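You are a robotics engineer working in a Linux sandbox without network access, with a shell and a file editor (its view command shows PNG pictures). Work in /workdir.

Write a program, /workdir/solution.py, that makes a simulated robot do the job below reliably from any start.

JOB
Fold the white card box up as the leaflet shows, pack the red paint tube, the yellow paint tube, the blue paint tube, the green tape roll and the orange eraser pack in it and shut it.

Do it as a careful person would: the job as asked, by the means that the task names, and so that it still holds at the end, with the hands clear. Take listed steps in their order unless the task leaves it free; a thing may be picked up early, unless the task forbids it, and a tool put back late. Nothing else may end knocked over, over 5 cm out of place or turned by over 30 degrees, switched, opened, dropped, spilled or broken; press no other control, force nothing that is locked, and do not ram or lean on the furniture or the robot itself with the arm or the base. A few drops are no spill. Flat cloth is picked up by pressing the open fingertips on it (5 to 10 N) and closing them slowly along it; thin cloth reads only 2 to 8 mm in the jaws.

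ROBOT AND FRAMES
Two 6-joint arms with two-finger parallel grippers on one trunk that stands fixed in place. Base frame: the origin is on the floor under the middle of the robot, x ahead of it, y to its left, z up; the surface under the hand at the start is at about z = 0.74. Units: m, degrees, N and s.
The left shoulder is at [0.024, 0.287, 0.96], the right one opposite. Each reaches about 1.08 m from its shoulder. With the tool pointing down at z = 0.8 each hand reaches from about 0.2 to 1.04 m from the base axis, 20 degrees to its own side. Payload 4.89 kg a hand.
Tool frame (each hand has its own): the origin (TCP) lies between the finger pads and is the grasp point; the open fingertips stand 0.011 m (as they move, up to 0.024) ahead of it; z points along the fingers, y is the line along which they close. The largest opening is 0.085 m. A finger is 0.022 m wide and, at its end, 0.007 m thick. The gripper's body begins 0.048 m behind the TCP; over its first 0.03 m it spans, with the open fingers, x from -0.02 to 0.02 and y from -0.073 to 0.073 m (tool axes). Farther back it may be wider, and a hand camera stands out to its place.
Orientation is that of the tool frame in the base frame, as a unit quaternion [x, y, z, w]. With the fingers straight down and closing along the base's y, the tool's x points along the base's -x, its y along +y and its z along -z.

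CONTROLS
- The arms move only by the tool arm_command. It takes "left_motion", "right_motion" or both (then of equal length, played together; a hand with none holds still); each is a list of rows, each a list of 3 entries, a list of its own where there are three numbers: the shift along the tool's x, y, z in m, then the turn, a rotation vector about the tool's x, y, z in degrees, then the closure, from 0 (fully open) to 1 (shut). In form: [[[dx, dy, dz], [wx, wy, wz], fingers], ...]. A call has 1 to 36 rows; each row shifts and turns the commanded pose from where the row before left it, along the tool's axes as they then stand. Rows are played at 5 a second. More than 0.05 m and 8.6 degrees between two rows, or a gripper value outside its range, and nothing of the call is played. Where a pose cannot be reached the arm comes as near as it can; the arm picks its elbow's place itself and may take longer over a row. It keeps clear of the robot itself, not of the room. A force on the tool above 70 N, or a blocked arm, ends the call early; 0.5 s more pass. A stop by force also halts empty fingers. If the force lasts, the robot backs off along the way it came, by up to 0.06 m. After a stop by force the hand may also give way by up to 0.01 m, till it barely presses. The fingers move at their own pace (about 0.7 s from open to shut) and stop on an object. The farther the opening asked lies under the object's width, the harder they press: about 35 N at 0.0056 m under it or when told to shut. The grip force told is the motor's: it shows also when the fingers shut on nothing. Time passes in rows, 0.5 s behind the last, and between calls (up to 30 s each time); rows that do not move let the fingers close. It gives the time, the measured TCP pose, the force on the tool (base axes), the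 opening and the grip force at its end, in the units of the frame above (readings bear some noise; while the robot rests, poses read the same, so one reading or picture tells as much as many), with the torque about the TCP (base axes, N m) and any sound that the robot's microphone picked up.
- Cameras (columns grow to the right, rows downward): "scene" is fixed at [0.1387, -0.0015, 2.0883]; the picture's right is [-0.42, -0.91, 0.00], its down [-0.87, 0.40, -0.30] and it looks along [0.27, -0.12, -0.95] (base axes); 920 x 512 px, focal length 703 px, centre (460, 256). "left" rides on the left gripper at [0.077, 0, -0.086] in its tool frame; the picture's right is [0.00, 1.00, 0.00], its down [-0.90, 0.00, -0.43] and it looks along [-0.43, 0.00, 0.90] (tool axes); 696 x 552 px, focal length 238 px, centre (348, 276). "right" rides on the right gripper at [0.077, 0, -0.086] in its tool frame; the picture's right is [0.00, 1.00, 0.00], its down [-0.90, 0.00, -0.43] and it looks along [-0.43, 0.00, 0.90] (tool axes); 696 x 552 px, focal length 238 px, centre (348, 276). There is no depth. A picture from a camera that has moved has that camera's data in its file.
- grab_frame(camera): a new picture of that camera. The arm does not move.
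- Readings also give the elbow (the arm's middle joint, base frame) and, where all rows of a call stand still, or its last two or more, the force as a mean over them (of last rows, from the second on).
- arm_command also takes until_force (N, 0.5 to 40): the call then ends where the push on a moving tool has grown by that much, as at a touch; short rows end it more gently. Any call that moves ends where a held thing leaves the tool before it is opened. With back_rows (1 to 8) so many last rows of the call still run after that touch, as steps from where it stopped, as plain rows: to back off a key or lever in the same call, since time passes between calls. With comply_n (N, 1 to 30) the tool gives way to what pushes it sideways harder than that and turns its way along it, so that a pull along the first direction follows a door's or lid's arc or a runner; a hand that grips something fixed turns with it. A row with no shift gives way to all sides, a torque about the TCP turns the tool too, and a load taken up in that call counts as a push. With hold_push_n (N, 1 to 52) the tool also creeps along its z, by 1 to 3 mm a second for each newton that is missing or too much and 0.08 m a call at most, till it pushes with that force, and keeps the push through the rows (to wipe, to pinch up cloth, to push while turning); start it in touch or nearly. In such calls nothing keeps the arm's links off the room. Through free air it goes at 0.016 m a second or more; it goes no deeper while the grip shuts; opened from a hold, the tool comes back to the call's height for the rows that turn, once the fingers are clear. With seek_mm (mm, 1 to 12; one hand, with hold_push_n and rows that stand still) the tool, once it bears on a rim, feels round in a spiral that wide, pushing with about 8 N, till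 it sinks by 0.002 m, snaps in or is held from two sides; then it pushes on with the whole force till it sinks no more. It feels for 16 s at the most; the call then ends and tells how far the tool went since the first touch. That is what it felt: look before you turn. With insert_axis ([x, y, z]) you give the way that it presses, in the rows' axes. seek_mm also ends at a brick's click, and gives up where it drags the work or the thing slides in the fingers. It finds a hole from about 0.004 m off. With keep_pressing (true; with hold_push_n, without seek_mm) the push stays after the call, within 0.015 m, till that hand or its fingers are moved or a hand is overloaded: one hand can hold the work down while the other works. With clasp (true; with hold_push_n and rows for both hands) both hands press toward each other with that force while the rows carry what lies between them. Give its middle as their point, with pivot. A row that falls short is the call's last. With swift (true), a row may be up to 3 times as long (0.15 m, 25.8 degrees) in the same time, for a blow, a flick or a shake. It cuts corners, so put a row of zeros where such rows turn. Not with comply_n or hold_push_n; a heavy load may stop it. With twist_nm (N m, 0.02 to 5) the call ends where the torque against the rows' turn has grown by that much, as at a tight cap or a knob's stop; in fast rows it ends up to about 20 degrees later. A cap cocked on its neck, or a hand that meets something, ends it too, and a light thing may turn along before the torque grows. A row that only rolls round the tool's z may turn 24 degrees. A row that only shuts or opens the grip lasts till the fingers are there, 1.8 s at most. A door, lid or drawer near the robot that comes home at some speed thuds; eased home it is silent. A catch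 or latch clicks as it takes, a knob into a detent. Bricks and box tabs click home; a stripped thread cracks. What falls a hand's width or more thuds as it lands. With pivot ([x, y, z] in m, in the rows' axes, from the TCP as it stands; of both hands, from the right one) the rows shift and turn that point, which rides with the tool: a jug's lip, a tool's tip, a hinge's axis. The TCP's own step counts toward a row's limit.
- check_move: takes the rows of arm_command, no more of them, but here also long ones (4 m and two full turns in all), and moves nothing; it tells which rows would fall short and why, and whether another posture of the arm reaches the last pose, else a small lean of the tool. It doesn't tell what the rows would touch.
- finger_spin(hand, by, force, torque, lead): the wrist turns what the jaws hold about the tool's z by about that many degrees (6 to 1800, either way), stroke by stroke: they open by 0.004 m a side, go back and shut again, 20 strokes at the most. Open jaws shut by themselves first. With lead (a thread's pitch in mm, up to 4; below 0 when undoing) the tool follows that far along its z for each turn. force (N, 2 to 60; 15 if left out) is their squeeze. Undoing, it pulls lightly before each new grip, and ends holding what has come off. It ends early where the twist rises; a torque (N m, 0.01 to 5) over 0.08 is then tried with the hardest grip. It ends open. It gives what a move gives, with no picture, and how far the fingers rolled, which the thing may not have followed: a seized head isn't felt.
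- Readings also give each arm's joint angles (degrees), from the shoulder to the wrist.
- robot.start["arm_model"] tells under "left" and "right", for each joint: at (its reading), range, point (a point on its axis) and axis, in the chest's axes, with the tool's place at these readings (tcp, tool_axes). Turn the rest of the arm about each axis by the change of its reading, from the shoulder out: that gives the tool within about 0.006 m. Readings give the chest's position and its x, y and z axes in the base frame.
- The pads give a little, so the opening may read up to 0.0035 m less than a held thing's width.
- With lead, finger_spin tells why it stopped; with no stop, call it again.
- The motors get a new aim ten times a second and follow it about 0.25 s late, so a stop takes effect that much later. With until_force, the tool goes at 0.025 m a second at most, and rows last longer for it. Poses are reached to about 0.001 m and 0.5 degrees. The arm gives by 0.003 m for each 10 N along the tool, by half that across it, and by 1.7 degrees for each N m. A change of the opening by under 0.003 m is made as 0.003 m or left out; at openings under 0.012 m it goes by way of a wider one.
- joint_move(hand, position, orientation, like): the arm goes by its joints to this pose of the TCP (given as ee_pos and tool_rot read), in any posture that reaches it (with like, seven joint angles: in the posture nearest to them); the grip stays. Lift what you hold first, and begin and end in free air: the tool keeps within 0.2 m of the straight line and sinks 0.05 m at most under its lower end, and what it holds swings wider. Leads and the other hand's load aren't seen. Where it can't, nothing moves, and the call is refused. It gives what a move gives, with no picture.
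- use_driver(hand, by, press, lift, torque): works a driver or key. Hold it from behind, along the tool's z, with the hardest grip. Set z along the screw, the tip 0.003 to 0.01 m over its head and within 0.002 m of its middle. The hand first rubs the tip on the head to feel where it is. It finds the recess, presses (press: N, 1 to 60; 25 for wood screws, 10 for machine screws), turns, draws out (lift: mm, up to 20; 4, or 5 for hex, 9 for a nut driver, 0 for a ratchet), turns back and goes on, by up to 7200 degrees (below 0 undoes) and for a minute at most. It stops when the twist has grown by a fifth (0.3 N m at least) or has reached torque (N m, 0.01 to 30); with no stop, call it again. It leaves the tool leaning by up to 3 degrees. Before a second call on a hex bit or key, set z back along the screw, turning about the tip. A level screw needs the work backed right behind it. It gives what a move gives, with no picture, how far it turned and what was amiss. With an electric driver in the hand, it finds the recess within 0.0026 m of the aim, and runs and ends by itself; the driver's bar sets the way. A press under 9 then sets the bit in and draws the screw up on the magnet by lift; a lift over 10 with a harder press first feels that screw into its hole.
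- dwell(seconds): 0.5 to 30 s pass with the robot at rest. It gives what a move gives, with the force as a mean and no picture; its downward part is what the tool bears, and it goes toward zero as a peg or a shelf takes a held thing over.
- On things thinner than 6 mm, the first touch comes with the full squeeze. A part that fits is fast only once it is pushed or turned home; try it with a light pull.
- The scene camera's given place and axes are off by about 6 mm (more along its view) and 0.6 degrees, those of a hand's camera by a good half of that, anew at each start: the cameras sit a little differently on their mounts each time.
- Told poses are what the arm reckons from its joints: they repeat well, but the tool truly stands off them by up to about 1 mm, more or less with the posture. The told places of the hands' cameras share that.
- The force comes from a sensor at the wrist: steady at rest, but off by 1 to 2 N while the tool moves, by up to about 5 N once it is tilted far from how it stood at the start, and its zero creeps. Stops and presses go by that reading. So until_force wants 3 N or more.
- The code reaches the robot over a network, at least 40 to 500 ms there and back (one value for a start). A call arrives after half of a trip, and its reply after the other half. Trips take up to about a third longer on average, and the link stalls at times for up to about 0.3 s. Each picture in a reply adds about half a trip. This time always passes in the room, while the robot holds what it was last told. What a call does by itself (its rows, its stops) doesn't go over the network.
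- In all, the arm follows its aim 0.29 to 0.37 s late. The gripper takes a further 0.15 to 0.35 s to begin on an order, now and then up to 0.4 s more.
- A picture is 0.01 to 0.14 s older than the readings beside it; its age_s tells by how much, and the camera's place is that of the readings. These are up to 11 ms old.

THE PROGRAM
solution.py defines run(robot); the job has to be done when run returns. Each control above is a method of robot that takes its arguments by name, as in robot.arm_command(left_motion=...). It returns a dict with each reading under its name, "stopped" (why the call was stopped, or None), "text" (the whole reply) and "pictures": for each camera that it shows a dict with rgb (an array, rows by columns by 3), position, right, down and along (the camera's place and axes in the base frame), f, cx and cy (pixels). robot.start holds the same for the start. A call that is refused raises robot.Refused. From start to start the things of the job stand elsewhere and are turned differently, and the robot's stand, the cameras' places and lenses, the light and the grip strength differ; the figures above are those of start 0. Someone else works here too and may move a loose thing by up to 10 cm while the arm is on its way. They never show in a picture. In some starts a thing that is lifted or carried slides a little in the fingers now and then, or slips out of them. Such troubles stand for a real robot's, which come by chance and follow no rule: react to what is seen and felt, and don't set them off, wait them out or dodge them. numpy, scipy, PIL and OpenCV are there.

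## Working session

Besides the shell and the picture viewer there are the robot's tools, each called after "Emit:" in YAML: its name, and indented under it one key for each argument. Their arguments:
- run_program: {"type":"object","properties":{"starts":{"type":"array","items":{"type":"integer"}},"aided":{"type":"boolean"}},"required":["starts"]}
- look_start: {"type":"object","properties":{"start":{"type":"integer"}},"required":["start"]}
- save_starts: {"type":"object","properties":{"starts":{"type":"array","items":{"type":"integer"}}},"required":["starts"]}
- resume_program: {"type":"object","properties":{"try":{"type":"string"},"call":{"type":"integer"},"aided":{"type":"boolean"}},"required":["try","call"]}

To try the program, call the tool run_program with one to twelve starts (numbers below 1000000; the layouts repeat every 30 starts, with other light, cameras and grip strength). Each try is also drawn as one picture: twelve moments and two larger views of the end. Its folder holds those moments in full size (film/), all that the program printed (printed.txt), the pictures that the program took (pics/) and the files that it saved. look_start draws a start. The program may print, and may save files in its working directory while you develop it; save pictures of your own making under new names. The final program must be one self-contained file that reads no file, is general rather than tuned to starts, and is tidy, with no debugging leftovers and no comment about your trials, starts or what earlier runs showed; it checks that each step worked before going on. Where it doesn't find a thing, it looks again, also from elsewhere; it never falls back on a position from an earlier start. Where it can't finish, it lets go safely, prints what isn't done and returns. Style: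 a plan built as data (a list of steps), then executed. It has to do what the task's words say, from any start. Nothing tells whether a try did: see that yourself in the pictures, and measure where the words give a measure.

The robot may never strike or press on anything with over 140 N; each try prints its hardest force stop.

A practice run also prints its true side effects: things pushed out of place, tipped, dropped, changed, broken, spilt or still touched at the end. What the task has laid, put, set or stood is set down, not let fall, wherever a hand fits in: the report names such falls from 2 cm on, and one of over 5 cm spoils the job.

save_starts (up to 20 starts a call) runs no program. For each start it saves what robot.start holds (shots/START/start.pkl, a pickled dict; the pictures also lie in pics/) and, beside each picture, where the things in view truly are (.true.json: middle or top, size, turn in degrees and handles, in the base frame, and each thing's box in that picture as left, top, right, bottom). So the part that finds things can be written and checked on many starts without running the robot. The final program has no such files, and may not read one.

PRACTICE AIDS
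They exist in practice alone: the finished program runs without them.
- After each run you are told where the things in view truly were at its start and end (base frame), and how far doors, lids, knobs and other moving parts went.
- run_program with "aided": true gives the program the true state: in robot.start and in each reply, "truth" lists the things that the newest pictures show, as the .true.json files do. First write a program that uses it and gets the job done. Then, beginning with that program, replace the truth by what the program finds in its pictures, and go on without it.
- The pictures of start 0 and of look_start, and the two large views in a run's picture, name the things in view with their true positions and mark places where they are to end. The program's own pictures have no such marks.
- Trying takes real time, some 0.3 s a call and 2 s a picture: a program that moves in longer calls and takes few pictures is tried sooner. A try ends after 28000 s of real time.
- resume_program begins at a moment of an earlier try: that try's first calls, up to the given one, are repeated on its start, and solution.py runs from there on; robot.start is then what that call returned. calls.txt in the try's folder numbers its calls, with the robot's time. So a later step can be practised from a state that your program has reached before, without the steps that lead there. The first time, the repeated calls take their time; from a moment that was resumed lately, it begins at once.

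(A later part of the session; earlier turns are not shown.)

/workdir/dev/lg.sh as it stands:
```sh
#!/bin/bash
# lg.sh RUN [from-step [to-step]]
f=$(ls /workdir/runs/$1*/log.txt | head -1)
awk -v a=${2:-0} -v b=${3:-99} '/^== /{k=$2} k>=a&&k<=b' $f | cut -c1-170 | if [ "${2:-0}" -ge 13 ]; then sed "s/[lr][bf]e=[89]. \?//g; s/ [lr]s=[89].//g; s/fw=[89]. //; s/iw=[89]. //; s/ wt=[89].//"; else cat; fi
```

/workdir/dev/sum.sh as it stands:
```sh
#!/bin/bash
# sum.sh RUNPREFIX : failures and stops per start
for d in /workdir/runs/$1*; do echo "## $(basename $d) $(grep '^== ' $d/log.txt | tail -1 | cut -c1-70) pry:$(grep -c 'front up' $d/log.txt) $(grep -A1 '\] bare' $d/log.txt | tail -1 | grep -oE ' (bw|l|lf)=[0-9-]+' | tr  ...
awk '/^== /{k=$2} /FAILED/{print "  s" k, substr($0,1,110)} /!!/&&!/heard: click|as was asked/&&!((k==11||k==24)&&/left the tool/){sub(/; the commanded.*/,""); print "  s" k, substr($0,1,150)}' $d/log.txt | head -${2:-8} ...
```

```bash
cd /workdir; dev/sum.sh 080; cat dev/l.sh; awk '/^== 11/,0' runs/080_start58/log.txt | cut -c1-190 | head -70
```

```text
## 080_start36 == 25 take the hands away @call 429 t=844 pry:1  bw=87 l=94 lf=85
## 080_start42 == 25 take the hands away @call 424 t=873 pry:1  bw=88 l=94 lf=86
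## 080_start54 == 25 take the hands away @call 399 t=839 pry:1  bw=87 l=94 lf=86
## 080_start55 == 25 take the hands away @call 410 t=780 pry:1  bw=87 l=94 lf=86
## 080_start57 == 25 take the hands away @call 435 t=883 pry:1  bw=87 l=94 lf=86
## 080_start58 == 11 fold and lock the front wall @call 148 t=292 pry:4 
  s11 [184] FAILED the tabs did not click into their slots
  s11 [220] FAILED the tabs did not click into their slots
  s11 [256] FAILED the tabs did not click into their slots
  s11 [292] FAILED the tabs did not click into their slots
#!/bin/bash
# compact log: l.sh RUN from [to]
/workdir/dev/lg.sh "$@" | awk '/^  /{printf " |%s",$0;next}{printf "\n%s",$0}' | tr -s ' '; echo
== 11 fold and lock the front wall @call 148 t=292
[152] sight 4.7 n109/112 eig24 bare0.00 bloat-0.18 rms0.27
      true (0.7 -0.4 0.1)  lbe=94 lfe=89 ls=81 rbe=91 rfe=89 rs=82
[155] hold right r tip(38.8 0.9 7.2) e(-0.7 4.3 11.6) F(0.6 1.6 26.7) w0.0
[157] sight 0.1 n103/112 eig23 bare0.00 bloat-0.16 rms0.29
      true (0.8 -0.4 0.2)  lbe=94 lfe=89 ls=81 rbe=91 rfe=89 rs=82
[160] feel 3.5 l tip(0.3 -174.9 -0.1) e(0.3 -2.9 0.4) F(2.1 -10.9 4.0) w0.0
[160] hinge [  0.  -68.4   1.5]
[161] first l tip(-0.6 -159.3 39.5) e(-0.7 -2.0 0.1) F(1.2 -9.2 2.3) w0.0
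      true (0.6 0.6 -0.8)  fw=7 iw=14 lbe=94 lfe=89 rbe=91 rfe=89 rs=82 wt=26
[163] second l tip(-0.2 -140.1 54.9) e(-0.3 -1.2 -0.6) F(1.9 -4.5 -1.8) w0.0
      true (0.6 0.6 -0.8)  fw=29 iw=11 lbe=94 lfe=89 rbe=91 rfe=89 rs=82 wt=25
[168] front up l tip(-24.1 -77.3 80.6) e(-0.1 -0.2 0.2) F(1.6 -2.7 -1.6) w0.0
      true (0.6 0.6 -0.8)  fw=80 iw=6 lbe=94 lfe=89 rbe=91 rfe=89 rs=82 wt=19
[170] bare 0.950354609929078 1.0
      true (0.6 0.6 -0.8)  fw=80 iw=6 lbe=94 lfe=89 rbe=91 rfe=89 rs=82 wt=18
[171] rolled l tip(-24.0 -38.9 59.3) e(-0.2 0.9 3.3) F(1.7 -0.3 6.0) w0.0
      true (0.6 0.6 -0.8)  fw=92 iw=12 lfe=103 ls=82 rbe=91 rfe=104 rs=82 wt=57
[172] straddled l tip(-23.8 -53.3 11.6) e(0.1 2.1 8.1) F(0.2 2.1 19.2) w39.2
      true (0.6 0.6 -0.8)  fw=91 iw=56 lfe=92 ls=92 rbe=91 rfe=92 rs=92 wt=99
[173] closing l tip(-23.8 -53.6 11.6) e(0.1 3.6 4.8) F(1.1 6.8 10.2) w39.2 11.1
      true (0.6 0.6 -0.8)  fw=90 iw=57 lfe=91 ls=92 rbe=91 rfe=91 rs=92 wt=99
[174] closing l tip(-23.8 -54.8 12.9) e(0.2 4.3 6.2) F(1.5 6.5 12.6) w36.6 11.6
      true (0.6 0.6 -0.8)  fw=89 iw=59 lfe=90 ls=92 rbe=91 rfe=90 rs=92 wt=98
[175] closing l tip(-23.8 -56.5 14.7) e(0.2 4.5 8.1) F(1.7 6.0 16.6) w33.7 14.8
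      true (0.6 0.6 -0.8)  fw=89 iw=60 lfe=90 ls=92 rbe=91 rfe=90 rs=92 wt=98
[176] closing l tip(-23.8 -57.0 15.2) e(0.1 5.4 8.8) F(1.4 8.9 18.5) w31.4 11.7
      true (0.6 0.6 -0.8)  fw=89 iw=60 lfe=90 ls=92 rbe=91 rfe=90 rs=92 wt=98
[177] closing l tip(-23.8 -59.9 13.8) e(0.2 4.1 8.0) F(0.4 6.6 16.8) w21.8 19.2
      true (0.6 0.6 -0.8)  fw=89 iw=61 lfe=90 ls=92 rbe=91 rfe=90 rs=92 wt=97
[178] closing l tip(-23.8 -60.1 13.8) e(0.1 5.4 8.0) F(0.9 10.4 16.1) w21.8 19.3
      true (-0.4 0.4 -0.8)  fw=89 iw=62 lfe=90 ls=92 rbe=91 rfe=90 rs=92 wt=97
[179] closing l tip(-23.7 -60.2 13.8) e(0.1 5.2 8.0) F(0.8 10.2 16.0) w21.5 18.5
      true (-0.4 0.4 -0.8)  fw=89 iw=62 lfe=90 ls=92 rbe=91 rfe=90 rs=92 wt=96
[180] waited l tip(-23.9 -60.2 13.9) e(0.0 5.2 8.1) F(0.7 9.4 16.2) w21.5
      true (-0.2 -0.6 0.2)  fw=89 iw=64 lfe=90 ls=92 rbe=91 rfe=90 rs=92 wt=95
[181] opened l tip(-24.3 -65.0 62.6) e(-0.4 -0.2 0.6) F(0.8 -0.9 0.4) w0.0
      true (0.2 -2.6 1.2)  fw=53 iw=38 lfe=89 ls=89 rbe=91 rfe=89 rs=90 wt=62
[182] pressed l tip(-24.1 -64.1 47.7) e(-0.1 0.7 6.7) F(-0.8 -2.9 17.2) w0.0
      true (0.2 -2.6 1.2)  fw=52 iw=46 lfe=92 ls=90 rbe=91 rfe=91 rs=90 wt=74
[183] pressed l tip(-24.3 -64.2 47.5) e(-0.3 0.5 9.5) F(-1.1 -3.7 23.8) w0.0
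      true (0.2 -2.6 1.2)  fw=52 iw=48 lfe=93 ls=90 rbe=91 rfe=92 rs=90 wt=73
[184] FAILED the tabs did not click into their slots
[189] sight 4.1 n67/74 eig3 bare0.00 bloat-0.14 rms0.32
      true (1.2 -0.7 0.4)  fw=52 iw=36 lbe=94 lfe=89 rbe=91 rfe=89 rs=90 wt=57
[192] hold right r tip(38.1 1.1 7.4) e(-1.0 4.6 11.8) F(-0.7 2.3 27.0) w0.0
[194] sight None n61/74 eig3 bare0.00 bloat-0.16 rms0.31
      true (1.2 -0.7 0.4)  fw=51 iw=36 lbe=94 lfe=89 rbe=91 rfe=89 rs=90 wt=57
[197] feel 3.5 l tip(0.4 -172.0 -0.3) e(0.4 -0.2 0.2) F(1.1 -2.4 4.0) w0.0
[198] feel 6.5 l tip(0.7 -168.7 -0.3) e(0.8 0.1 0.2) F(1.8 -2.0 2.3) w0.0
[199] second l tip(-0.8 -139.2 55.0) e(-1.0 0.0 -0.6) F(1.5 -1.5 -1.7) w0.0
      true (1.2 -0.7 0.4)  fw=51 iw=36 lbe=94 lfe=89 rbe=91 rfe=89 rs=90 wt=57
[204] front up l tip(-23.8 -77.1 79.9) e(0.1 0.1 -0.4) F(1.2 -1.7 -1.3) w0.0
      true (1.2 -0.7 0.4)  fw=51 iw=36 lbe=94 lfe=89 rbe=91 rfe=89 rs=90 wt=57
[206] bare 0.9490248226950354 1.0
      true (1.2 -0.7 0.4)  fw=51 iw=36 lbe=94 lfe=89 rbe=91 rfe=89 rs=90 wt=57
[207] rolled l tip(-23.3 -39.8 56.6) e(0.6 0.1 0.6) F(-0.2 -0.2 1.8) w0.0
      true (1.2 -0.7 0.4)  fw=51 iw=36 lfe=89 ls=89 rbe=91 rfe=89 rs=90 wt=57
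[208] straddled l tip(-23.6 -54.9 3.5) e(0.3 0.6 1.0) F(1.0 0.2 4.2) w29.6
      true (1.2 -0.7 0.4)  fw=4 iw=49 lfe=89 ls=89 rbe=91 rfe=89 rs=90 wt=81
[209] closing l tip(-23.6 -57.1 6.0) e(0.4 0.5 0.5) F(1.2 -0.2 2.7) w25.5 0.1
      true (1.2 -0.7 0.4)  fw=6 iw=48 lfe=89 ls=89 rbe=91 rfe=89 rs=90 wt=78
[210] closing l tip(-23.9 -59.8 6.3) e(0.1 -0.2 0.8) F(0.7 0.7 1.9) w21.5 0.0
      true (1.2 -0.7 0.4)  fw=6 iw=48 lfe=89 ls=89 rbe=91 rfe=89 rs=90 wt=76
[211] closing l tip(-23.6 -61.5 5.7) e(0.4 0.2 0.2) F(1.2 -0.0 2.2) w17.8 0.1
      true (1.2 -0.7 0.4)  fw=6 iw=47 lfe=89 ls=89 rbe=91 rfe=89 rs=90 wt=76
[212] closing l tip(-23.6 -63.2 5.8) e(0.4 0.0 0.4) F(0.2 1.2 2.4) w14.8 0.0
      true (1.2 -0.7 0.4)  fw=5 iw=47 lfe=89 ls=89 rbe=91 rfe=89 rs=90 wt=75
[213] closing l tip(-23.6 -64.3 6.0) e(0.6 0.3 0.5) F(-0.1 0.7 2.4) w11.5 0.1
      true (1.2 -0.7 0.4)  fw=6 iw=46 lfe=89 ls=89 rbe=91 rfe=89 rs=90 wt=75
```

```bash
cd /workdir; for s in 55 57 42; do echo "# $s"; awk '/^== 11/,/^== 12/' runs/080_start$s/log.txt | awk '/rolled/,/opened/' | awk '/^  /{printf " |%s",$0;next}{printf "\n%s",$0}' | tr -s ' ' | sed -E 's/ (lfe|rfe|ls|rs|rbe|lbe)=[0-9]+//g' | cut -c1-150; done; ls runs/080_start58/ runs/080_start58/film | head -40
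```

```text
# 55

[154] rolled r tip(23.0 -39.1 59.4) e(-1.0 0.6 3.4) F(0.7 0.0 6.6) w0.0 | true (-1.2 0.2 0.2) fw=92 iw=13 wt=57
[155] !! stopped in row 19 (right hand): the held thing left the tool; the commanded pose is now the measured one 
[155] restore left
[156] !! stopped in row 1 (right hand): the held thing left the tool; the commanded pose is now the measured one 
[157] straddled r tip(23.8 -55.1 3.7) e(-0.3 0.4 1.2) F(0.8 -0.5 3.3) w30.0 | true (-1.2 0.2 0.2) fw=90 iw=54 wt=98
[158] closing r tip(23.8 -57.1 4.9) e(-0.2 0.4 -0.7) F(-0.5 -0.1 -1.7) w26.7 3.7 | true (-0.2 0.1 0.2) tilt1 bw=1 fw=89 iw=59 wt=97
[159] closing r tip(23.9 -58.7 4.8) e(-0.1 0.7 -0.9) F(-1.7 1.3 -2.2) w25.1 10.2 | true (-0.3 -0.8 0.2) tilt1 bw=1 fw=89 iw=64 wt=95
[160] closing r tip(23.2 -60.8 5.7) e(-0.7 0.5 0.0) F(-0.0 0.8 -0.6) w22.4 17.3 | true (-0.3 -0.8 0.2) tilt1 bw=1 fw=88 iw=75 wt=87
[161] closing r tip(23.5 -62.2 5.8) e(-0.5 0.6 0.2) F(-0.1 2.2 -0.6) w19.7 18.1 | true (-0.3 -0.8 0.2) tilt1 bw=1 fw=88 iw=86 wt=81
[162] closing r tip(23.8 -64.6 5.0) e(-0.2 -0.2 -0.5) F(-0.2 -0.6 -0.6) w14.0 7.8 | true (-0.3 -0.8 0.2) tilt1 bw=1 fw=89 iw=103 wt=71
[163] closing r tip(23.8 -66.1 5.4) e(-0.2 -0.2 -0.1) F(-0.2 -0.7 -2.0) w10.8 6.6 | true (-0.3 -0.8 0.2) tilt1 bw=1 fw=90 iw=108 wt=70
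[164] closing r tip(24.1 -66.6 4.6) e(0.1 -0.6 -0.9) F(0.3 -1.0 -1.6) w9.2 14.6 | true (-0.3 -0.8 0.2) fw=90 iw=109 wt=71
[165] waited r tip(24.1 -66.6 4.6) e(0.1 -0.6 -0.9) F(0.2 -1.5 -1.7) w9.2 | true (-0.3 -0.8 0.2) fw=90 iw=109 wt=71
[166] opened r tip(23.7 -65.3 62.0) e(-0.3 -0.4 0.0) F(-0.1 -0.4 0.1) w0.0
# 57

[176] rolled l tip(-23.6 -38.8 59.0) e(0.4 1.0 3.0) F(-1.3 -0.1 6.3) w0.0 | true (0.1 -0.0 0.0) fw=92 iw=13 wt=58
[177] straddled l tip(-23.4 -54.8 4.7) e(0.6 0.6 2.1) F(-0.7 -0.2 4.2) w30.4 | true (0.1 -0.0 0.0) fw=90 iw=53 wt=98
[178] closing l tip(-23.6 -56.9 4.9) e(0.4 0.4 -0.7) F(-0.1 1.6 -1.3) w27.3 4.7 | true (0.1 -0.0 0.0) fw=89 iw=59 wt=98
[179] closing l tip(-23.6 -57.9 5.4) e(0.4 1.5 -0.3) F(1.1 3.2 0.7) w25.5 10.4 | true (0.1 -0.0 0.0) fw=89 iw=61 wt=97
[180] closing l tip(-23.7 -59.9 5.7) e(0.3 1.3 0.0) F(1.2 3.4 0.8) w22.0 15.0 | true (0.1 -0.0 0.0) fw=88 iw=76 wt=87
[181] closing l tip(-23.7 -61.2 5.7) e(0.3 1.5 0.1) F(-0.2 4.2 0.5) w19.1 14.3 | true (0.1 -0.0 0.0) fw=89 iw=87 wt=80
[182] closing l tip(-23.8 -63.2 5.7) e(0.2 1.2 0.1) F(1.9 3.6 0.9) w15.6 13.3 | true (0.1 -0.0 0.0) fw=89 iw=98 wt=73
[183] closing l tip(-23.6 -65.1 5.4) e(0.3 0.8 -0.1) F(2.1 4.2 0.5) w11.7 8.1 | true (0.1 -0.0 0.0) fw=90 iw=107 wt=70
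[184] closing l tip(-23.5 -66.3 5.4) e(0.4 -0.3 -0.1) F(0.2 -2.2 1.0) w9.2 11.7 | true (0.1 -0.0 0.0) fw=90 iw=109 wt=71
[185] waited l tip(-23.6 -66.2 5.4) e(0.3 -0.2 -0.1) F(0.1 -2.1 0.8) w9.2 | true (0.1 -0.0 0.0) fw=90 iw=109 wt=72
[186] opened l tip(-23.7 -65.2 62.0) e(0.2 -0.3 0.0) F(-0.3 0.2 0.3) w0.0
# 42

[171] rolled l tip(-23.4 -38.9 59.9) e(0.6 1.1 3.9) F(0.7 -1.1 6.9) w0.0 | true (-0.4 -0.2 0.2) fw=92 iw=12 wt=56
[172] straddled l tip(-23.1 -54.9 5.4) e(0.9 0.5 2.8) F(-0.6 -1.3 4.9) w31.3 | true (-0.4 -0.2 0.2) fw=91 iw=51 wt=98
[173] closing l tip(-23.2 -57.5 5.3) e(0.7 -0.2 -0.3) F(-0.4 -1.0 -2.2) w26.5 4.1 | true (-0.4 -0.2 0.2) fw=89 iw=60 wt=98
[174] closing l tip(-23.4 -58.5 6.0) e(0.6 0.7 0.3) F(1.0 2.3 -2.2) w24.8 12.7 | true (-0.4 -0.2 0.2) fw=89 iw=64 wt=95
[175] closing l tip(-23.2 -60.4 6.0) e(0.8 0.9 0.3) F(-1.0 0.1 -0.3) w21.6 12.0 | true (-0.4 -0.2 0.2) fw=88 iw=79 wt=85
[176] closing l tip(-23.3 -62.1 6.4) e(0.7 0.7 0.9) F(1.8 -1.1 0.1) w17.3 10.4 | true (-0.4 -0.2 0.2) fw=89 iw=93 wt=76
[177] closing l tip(-23.4 -63.5 6.6) e(0.6 1.0 1.1) F(1.4 1.0 0.0) w14.9 13.1 | true (-0.4 -0.2 0.2) fw=89 iw=101 wt=72
[178] closing l tip(-23.4 -65.1 6.4) e(0.7 0.8 0.9) F(-0.1 0.4 2.6) w10.8 9.6 | true (-0.4 -0.2 0.2) fw=90 iw=108 wt=70
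[179] closing l tip(-23.2 -66.3 6.4) e(0.8 -0.3 0.9) F(0.6 -2.2 0.4) w9.2 16.8 | true (-0.4 -0.2 0.2) fw=90 iw=109 wt=71
[180] waited l tip(-23.2 -66.3 6.4) e(0.8 -0.3 0.9) F(0.3 -2.4 -0.1) w9.2 | true (-0.4 -0.2 0.2) fw=90 iw=109 wt=71
[181] opened l tip(-22.8 -64.7 62.4) e(1.2 0.2 0.4) F(-0.2 -0.5 0.2) w0.0
runs/080_start58/:
calls.txt
film
film.png
log.txt
pics
printed.txt
solution.py
states.pkl

runs/080_start58/film:
00_0s.png
01_24s.png
02_59s.png
03_86s.png
04_110s.png
05_142s.png
06_192s.png
07_239s.png
08_300s.png
09_372s.png
10_494s.png
11_585s.png
```

```bash
cd /workdir; for d in runs/06[89]* runs/070* runs/072* runs/080*; do echo "$(basename $d) $(grep -m1 -A1 '\] straddled' $d/log.txt | tr -d '\n' | tr -s ' ' | sed -E 's/ (lfe|rfe|ls|rs|rbe|lbe)=[0-9]+//g' | cut -d' ' -f3-)"; done | cut -c1-150
```

```text
068_start11 l tip(-22.8 -56.8 4.8) e(1.2 -1.1 2.1) F(0.3 -6.7 7.6) w31.5 true (0.1 -1.5 0.2) fw=91 iw=51 wt=98
068_start12 l tip(-24.2 -54.0 4.2) e(-0.2 1.4 1.6) F(-0.6 1.8 1.8) w30.4 true (1.3 1.3 -0.9) fw=90 iw=54 wt=97
068_start13 l tip(-24.0 -54.8 4.5) e(0.1 0.6 1.9) F(0.5 -1.7 4.3) w31.2 true (-1.2 0.2 -0.6) fw=90 iw=52 wt=97
068_start14 
068_start29 r tip(-24.0 -55.3 4.7) e(-0.1 0.2 2.1) F(0.5 -1.5 4.9) w30.7 true (1.3 -0.3 -0.1) fw=91 iw=52 wt=98
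068_start9 r tip(-24.6 -54.8 2.9) e(-0.6 0.6 0.1) F(-2.5 -1.9 -0.2) w32.8 true (0.5 -0.5 -0.2) fw=88 iw=53 wt=94
069_start14 r tip(23.4 -55.2 4.9) e(-0.5 0.3 2.2) F(-0.8 -0.5 4.4) w31.6 true (-1.7 0.0 1.1) fw=90 iw=52 wt=98
069_start19 l tip(-23.6 -54.8 4.8) e(0.3 0.6 2.2) F(-0.4 0.3 2.8) w30.4 true (0.3 1.7 -0.6) fw=90 iw=54 wt=98
069_start20 l tip(-24.0 -55.5 6.0) e(-0.0 -0.0 3.5) F(0.9 -1.8 7.3) w29.2 true (0.0 0.1 -0.4) fw=91 iw=54 wt=99
069_start21 r tip(-23.9 -54.1 3.5) e(0.3 1.3 0.9) F(-2.3 2.5 1.7) w30.4 true (-0.5 0.6 -0.5) fw=91 iw=52 wt=98
069_start22 l tip(-23.0 -54.9 4.9) e(0.9 0.5 2.3) F(-0.2 0.4 3.0) w31.2 true (-0.7 -1.1 -0.5) fw=90 iw=52 wt=98
069_start26 
070_start26 l tip(-23.8 -54.3 4.6) e(0.0 1.2 2.0) F(0.2 0.1 3.5) w31.2 true (-0.8 0.7 0.1) fw=91 iw=51 wt=98
070_start31 l tip(-23.6 -54.3 4.6) e(0.4 1.2 1.9) F(-0.2 -0.0 2.8) w32.0 true (-1.0 -0.3 -0.0) fw=91 iw=50 wt=98
070_start33 l tip(-23.9 -53.7 3.9) e(0.1 1.6 1.4) F(2.3 2.5 2.5) w29.9 true (1.5 2.0 0.3) fw=91 iw=53 wt=98
070_start34 r tip(24.1 -56.2 3.9) e(-0.0 -0.6 1.3) F(0.4 -3.2 5.7) w30.4 true (0.7 -1.1 0.4) fw=90 iw=53 wt=98
070_start35 r tip(24.0 -54.0 3.6) e(0.1 1.3 1.0) F(-1.2 2.5 1.3) w30.8 true (-1.2 1.3 0.9) fw=90 iw=54 wt=98
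070_start36 
070_start37 l tip(-22.5 -55.4 4.1) e(1.5 0.1 1.5) F(-0.1 -0.3 4.4) w30.7 true (0.9 -0.1 -0.3) fw=91 iw=52 wt=98
072_start36 l tip(-23.7 -55.1 4.4) e(0.3 0.4 1.9) F(0.2 1.5 4.3) w29.1 true (0.0 0.4 -0.8) fw=90 iw=54 wt=98
072_start38 l tip(-23.5 -54.7 4.8) e(0.5 0.8 2.2) F(0.1 0.6 3.3) w30.3 true (-0.3 0.3 -0.4) fw=91 iw=53 wt=98
072_start45 r tip(23.5 -54.8 4.1) e(-0.4 0.6 1.5) F(-1.9 0.3 1.6) w30.8 true (-2.5 0.3 0.3) fw=91 iw=53 wt=98
072_start47 l tip(-24.5 -55.1 3.5) e(-0.3 0.4 0.9) F(1.3 -0.7 3.7) w31.3 true (0.2 -0.1 0.3) fw=91 iw=52 wt=98
072_start48 l tip(-24.1 -54.6 3.3) e(-0.0 0.8 0.8) F(0.6 2.5 1.7) w30.0 true (1.1 1.3 -0.6) fw=91 iw=54 wt=98
072_start53 r tip(23.9 -54.2 3.4) e(0.0 1.3 0.8) F(-1.0 -0.6 2.5) w30.8 true (1.4 1.6 -0.1) fw=91 iw=52 wt=98
080_start36 l tip(-24.1 -55.3 5.8) e(0.0 0.2 3.4) F(-0.7 -2.9 7.3) w28.8 true (0.2 0.9 0.2) fw=90 iw=56 wt=98
080_start42 l tip(-23.1 -54.9 5.4) e(0.9 0.5 2.8) F(-0.6 -1.3 4.9) w31.3 true (-0.4 -0.2 0.2) fw=91 iw=51 wt=98
080_start54 r tip(-23.3 -54.4 4.3) e(0.6 1.1 1.8) F(1.0 0.7 1.6) w29.9 true (-0.2 0.5 -0.8) fw=91 iw=53 wt=98
080_start55 r tip(23.8 -55.1 3.7) e(-0.3 0.4 1.2) F(0.8 -0.5 3.3) w30.0 true (-1.2 0.2 0.2) fw=90 iw=54 wt=98
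080_start57 l tip(-23.4 -54.8 4.7) e(0.6 0.6 2.1) F(-0.7 -0.2 4.2) w30.4 true (0.1 -0.0 0.0) fw=90 iw=53 wt=98
080_start58 l tip(-23.8 -53.3 11.6) e(0.1 2.1 8.1) F(0.2 2.1 19.2) w39.2 true (0.6 0.6 -0.8) fw=91 iw=56 wt=99
```

```bash
cd /workdir; sed -n 168,176p runs/080_start58/calls.txt | cut -c1-200; cat dev/mont.py; ls dev/x_*; cat dev/x_grip8.py | head -40
```

```text
168 340.1 s arm_command
169 341.2 s dwell
170 341.4 s grab_frame
171 344.9 s arm_command
172 349.5 s arm_command
173 350.9 s arm_command
174 353.0 s arm_command
175 355.2 s arm_command
176 356.6 s arm_command
import sys,glob
from PIL import Image
# usage: mont.py RUNPREFIX i j k ... (indices into sorted pics; f3 = film frame 3) [s=scale]
d=glob.glob(f'/workdir/runs/{sys.argv[1]}*')[0]
P=sorted(glob.glob(d+'/pics/*.png')); F=sorted(glob.glob(d+'/film/*.png'))
sc=1.0; cols=2; fs=[]
for a in sys.argv[2:]:
    if a.startswith('s='): sc=float(a[2:])
    elif a.startswith('c='): cols=int(a[2:])
    elif a[0]=='f': fs.append(F[int(a[1:])])
    else: fs.append(P[int(a)])
ims=[Image.open(f).convert('RGB') for f in fs]; ims=[i.resize((int(i.width*sc),int(i.height*sc)),Image.LANCZOS) for i in ims]
w=max(i.width for i in ims); h=max(i.height for i in ims); cols=min(cols,len(ims))
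W=Image.new('RGB',(w*cols,h*((len(ims)+cols-1)//cols)))
for k,i in enumerate(ims): W.paste(i,((k%cols)*w,(k//cols)*h))
W.save('/workdir/pics/m.png'); print([f.split('/')[-1] for f in fs],len(P))
dev/x_grip.py
dev/x_grip2.py
dev/x_grip3.py
dev/x_grip4.py
dev/x_grip5.py
dev/x_grip6.py
dev/x_grip7.py
dev/x_grip8.py
dev/x_probe.py
"""Folds a mailer box from its flat blank, packs five things in it and shuts it.

Lengths are in mm and angles in degrees. The box's own frame has its origin under the middle of
its floor, with x towards its right side and y towards its lid.
"""
from collections import namedtuple

import cv2
import numpy as np
from scipy.optimize import least_squares
from scipy.spatial import KDTree
from scipy.spatial.transform import Rotation

HANDS = ("left", "right")
AHEAD, LEFT, UP = np.eye(3)
SHOULDER = {"left": np.array([24.0, 287.0, 0.0]), "right": np.array([24.0, -287.0, 0.0])}
ARM_ROOTS = np.array([(60.0, 420.0), (60.0, -420.0)])
FULL_OPENING = 85.3
HALF_TIP = 11.0
FINGER = 6.7
ROLL_LIMIT = 160.0
OUT_OF_REACH = "out of reach"


class Setback(Exception):
    """A step did not have the effect that it should have."""


def require(condition, complaint):
    if not condition:
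        raise Setback(complaint)


# ---------------------------------------------------------------------------------------- geometry

def vec(*parts):
    return np.array(parts, float)


def unit(v):
```

```bash
cd /workdir; cat > solution.py <<'E'
def run(robot):
    for c in ("left","right","scene"):
        robot.grab_frame(camera=c)
    s=robot.start
    print({k:s[k] for k in s if k.endswith(("width","force","pos","torque"))})
E
```

```text
(no output)
```

Emit:
resume_program:
  try: "080_start58"
  call: 172
  aided: true

```text
start 58: the program ran to its end; ended at 350 s after 3 calls; force stops 0; side effects: kit box is still touched; kit box front is still touched; kit box inner is still touched; picture: runs/081_start58/film.png
truly, at the start (base frame, m): white card box middle [0.556, 0.077, 0.741], turned -100.0 degrees; red paint tube middle [0.534, 0.302, 0.75], turned 134.0 degrees; white card box inside top [0.558, 0.077, 0.743], turned -100.0 degrees; yellow paint tube middle [0.629, 0.266, 0.75], turned 90.0 degrees; blue paint tube middle [0.727, 0.292, 0.75], turned 6.0 degrees; green tape roll middle [0.445, -0.19, 0.749], turned -90.0 degrees; orange eraser pack middle [0.628, -0.155, 0.749], turned -67.0 degrees; leather washer middle [0.635, 0.462, 0.758], turned 90.0 degrees; leather washer middle [0.585, 0.462, 0.758], turned 90.0 degrees; white card box left side middle [0.577, 0.194, 0.741], turned to 0.0 degrees (shut 90.0, open 0.0); brass post bar middle [0.692, 0.462, 0.778], turned -90.0 degrees; brass thumb nut middle [0.535, 0.462, 0.754], turned 90.0 degrees; fittings board middle [0.595, 0.462, 0.749], turned -90.0 degrees; white card box left back ear middle [0.667, 0.178, 0.741], turned to 0.0 degrees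 (shut 90.0, open 0.0); white card box left front ear middle [0.485, 0.211, 0.741], turned to -0.0 degrees (shut 90.0, open 0.0); brass thumb nut middle [0.485, 0.462, 0.754], turned 90.0 degrees
truly, at the end (base frame, m): white card box middle [0.569, 0.079, 0.741], turned -101.0 degrees; red paint tube middle [0.534, 0.302, 0.75], turned 134.0 degrees; white card box inside top [0.571, 0.079, 0.743], turned -101.0 degrees; yellow paint tube middle [0.62, 0.341, 0.75], turned -90.0 degrees; blue paint tube middle [0.727, 0.292, 0.75], turned 6.0 degrees; green tape roll middle [0.445, -0.19, 0.749], turned -90.0 degrees; white card box inner wall middle [0.517, 0.089, 0.765], turned to 56.2 degrees (shut 90.0, open 0.0); white card box wall top middle [0.505, 0.091, 0.786], turned to 98.8 degrees (shut 90.0, open 0.0); white card box front wall middle [0.501, 0.092, 0.764], turned to 90.4 degrees (shut 90.0, open 0.0); white card box right side middle [0.551, -0.015, 0.764], turned to 91.7 degrees (shut 90.0, open 0.0); white card box right back ear middle [0.62, -0.002, 0.763], turned to 90.8 degrees (shut 90.0, open 0.0); white card box left side middle [0.587, 0.174, 0.764], turned to 91.7 degrees (shut 90.0, open 0.0); white card box back wall middle [0.659, 0.062, 0.741], turned to 0.0 degrees (shut 90.0, open 0.0); white card box left back ear middle [0.645, 0.137, 0.763], turned to 93.7 degrees (shut 90.0, open 0.0); white card box lid middle [0.744, 0.046, 0.742], turned to -0.0 degrees (shut 90.0, open 0.0); white card box right lid wing middle [0.727, -0.061, 0.742], turned to 0.0 degrees (shut 90.0, open 0.0)
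truly, parts that move: white card box left side turns from 90 (shut) to 0 (open) degrees: 0 at the start, 0 to 150.4 on the way, 91.7 at the end; white card box left back ear turns from 90 (shut) to 0 (open) degrees: 0 at the start, -43.9 to 160.1 on the way, 93.7 at the end; white card box left front ear turns from 90 (shut) to 0 (open) degrees: -0 at the start, -43.9 to 153.2 on the way, 91.8 at the end; white card box right back ear turns from 90 (shut) to 0 (open) degrees: 0 at the start, -50.5 to 155.8 on the way, 90.8 at the end; white card box right side turns from 90 (shut) to 0 (open) degrees: 0 at the start, 0 to 152.2 on the way, 91.7 at the end; white card box front wall turns from 90 (shut) to 0 (open) degrees: -0 at the start, -0 to 92 on the way, 90.4 at the end; white card box back wall turns from 90 (shut) to 0 (open) degrees: -0 at the start, -0 to -0 on the way, 0 at the end; white card box wall top turns from 90 (shut) to 0 (open) degrees: -0 at the start, -0 to 98.8 on the way, 98.8 at the end
{'left_ee_pos': [0.5204, 0.1127, 0.774], 'left_contact_force': [2.0, -0.6, 19.2], 'left_torque': [0.16, 0.1, -0.06], 'left_width': 0.0392, 'left_finger_force': 11.8, 'right_ee_pos': [0.5712, 0.0362, 0.7691], 'right_contact_force': [2.5, 0.0, 25.8], 'right_torque': [-0.11, -0.11, 0.05], 'right_width': 0.0, 'right_finger_force': 11.2}
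```

```bash
cd /workdir; ls runs/081_start58/pics | tail -5; python3 dev/mont.py 081_start58 -3 -2 -1 f11 s=1.0
```

```text
210_left.png
211_right.json
211_right.png
212_scene.json
212_scene.png
['210_left.png', '211_right.png', '212_scene.png', '11_350s.png'] 3
```

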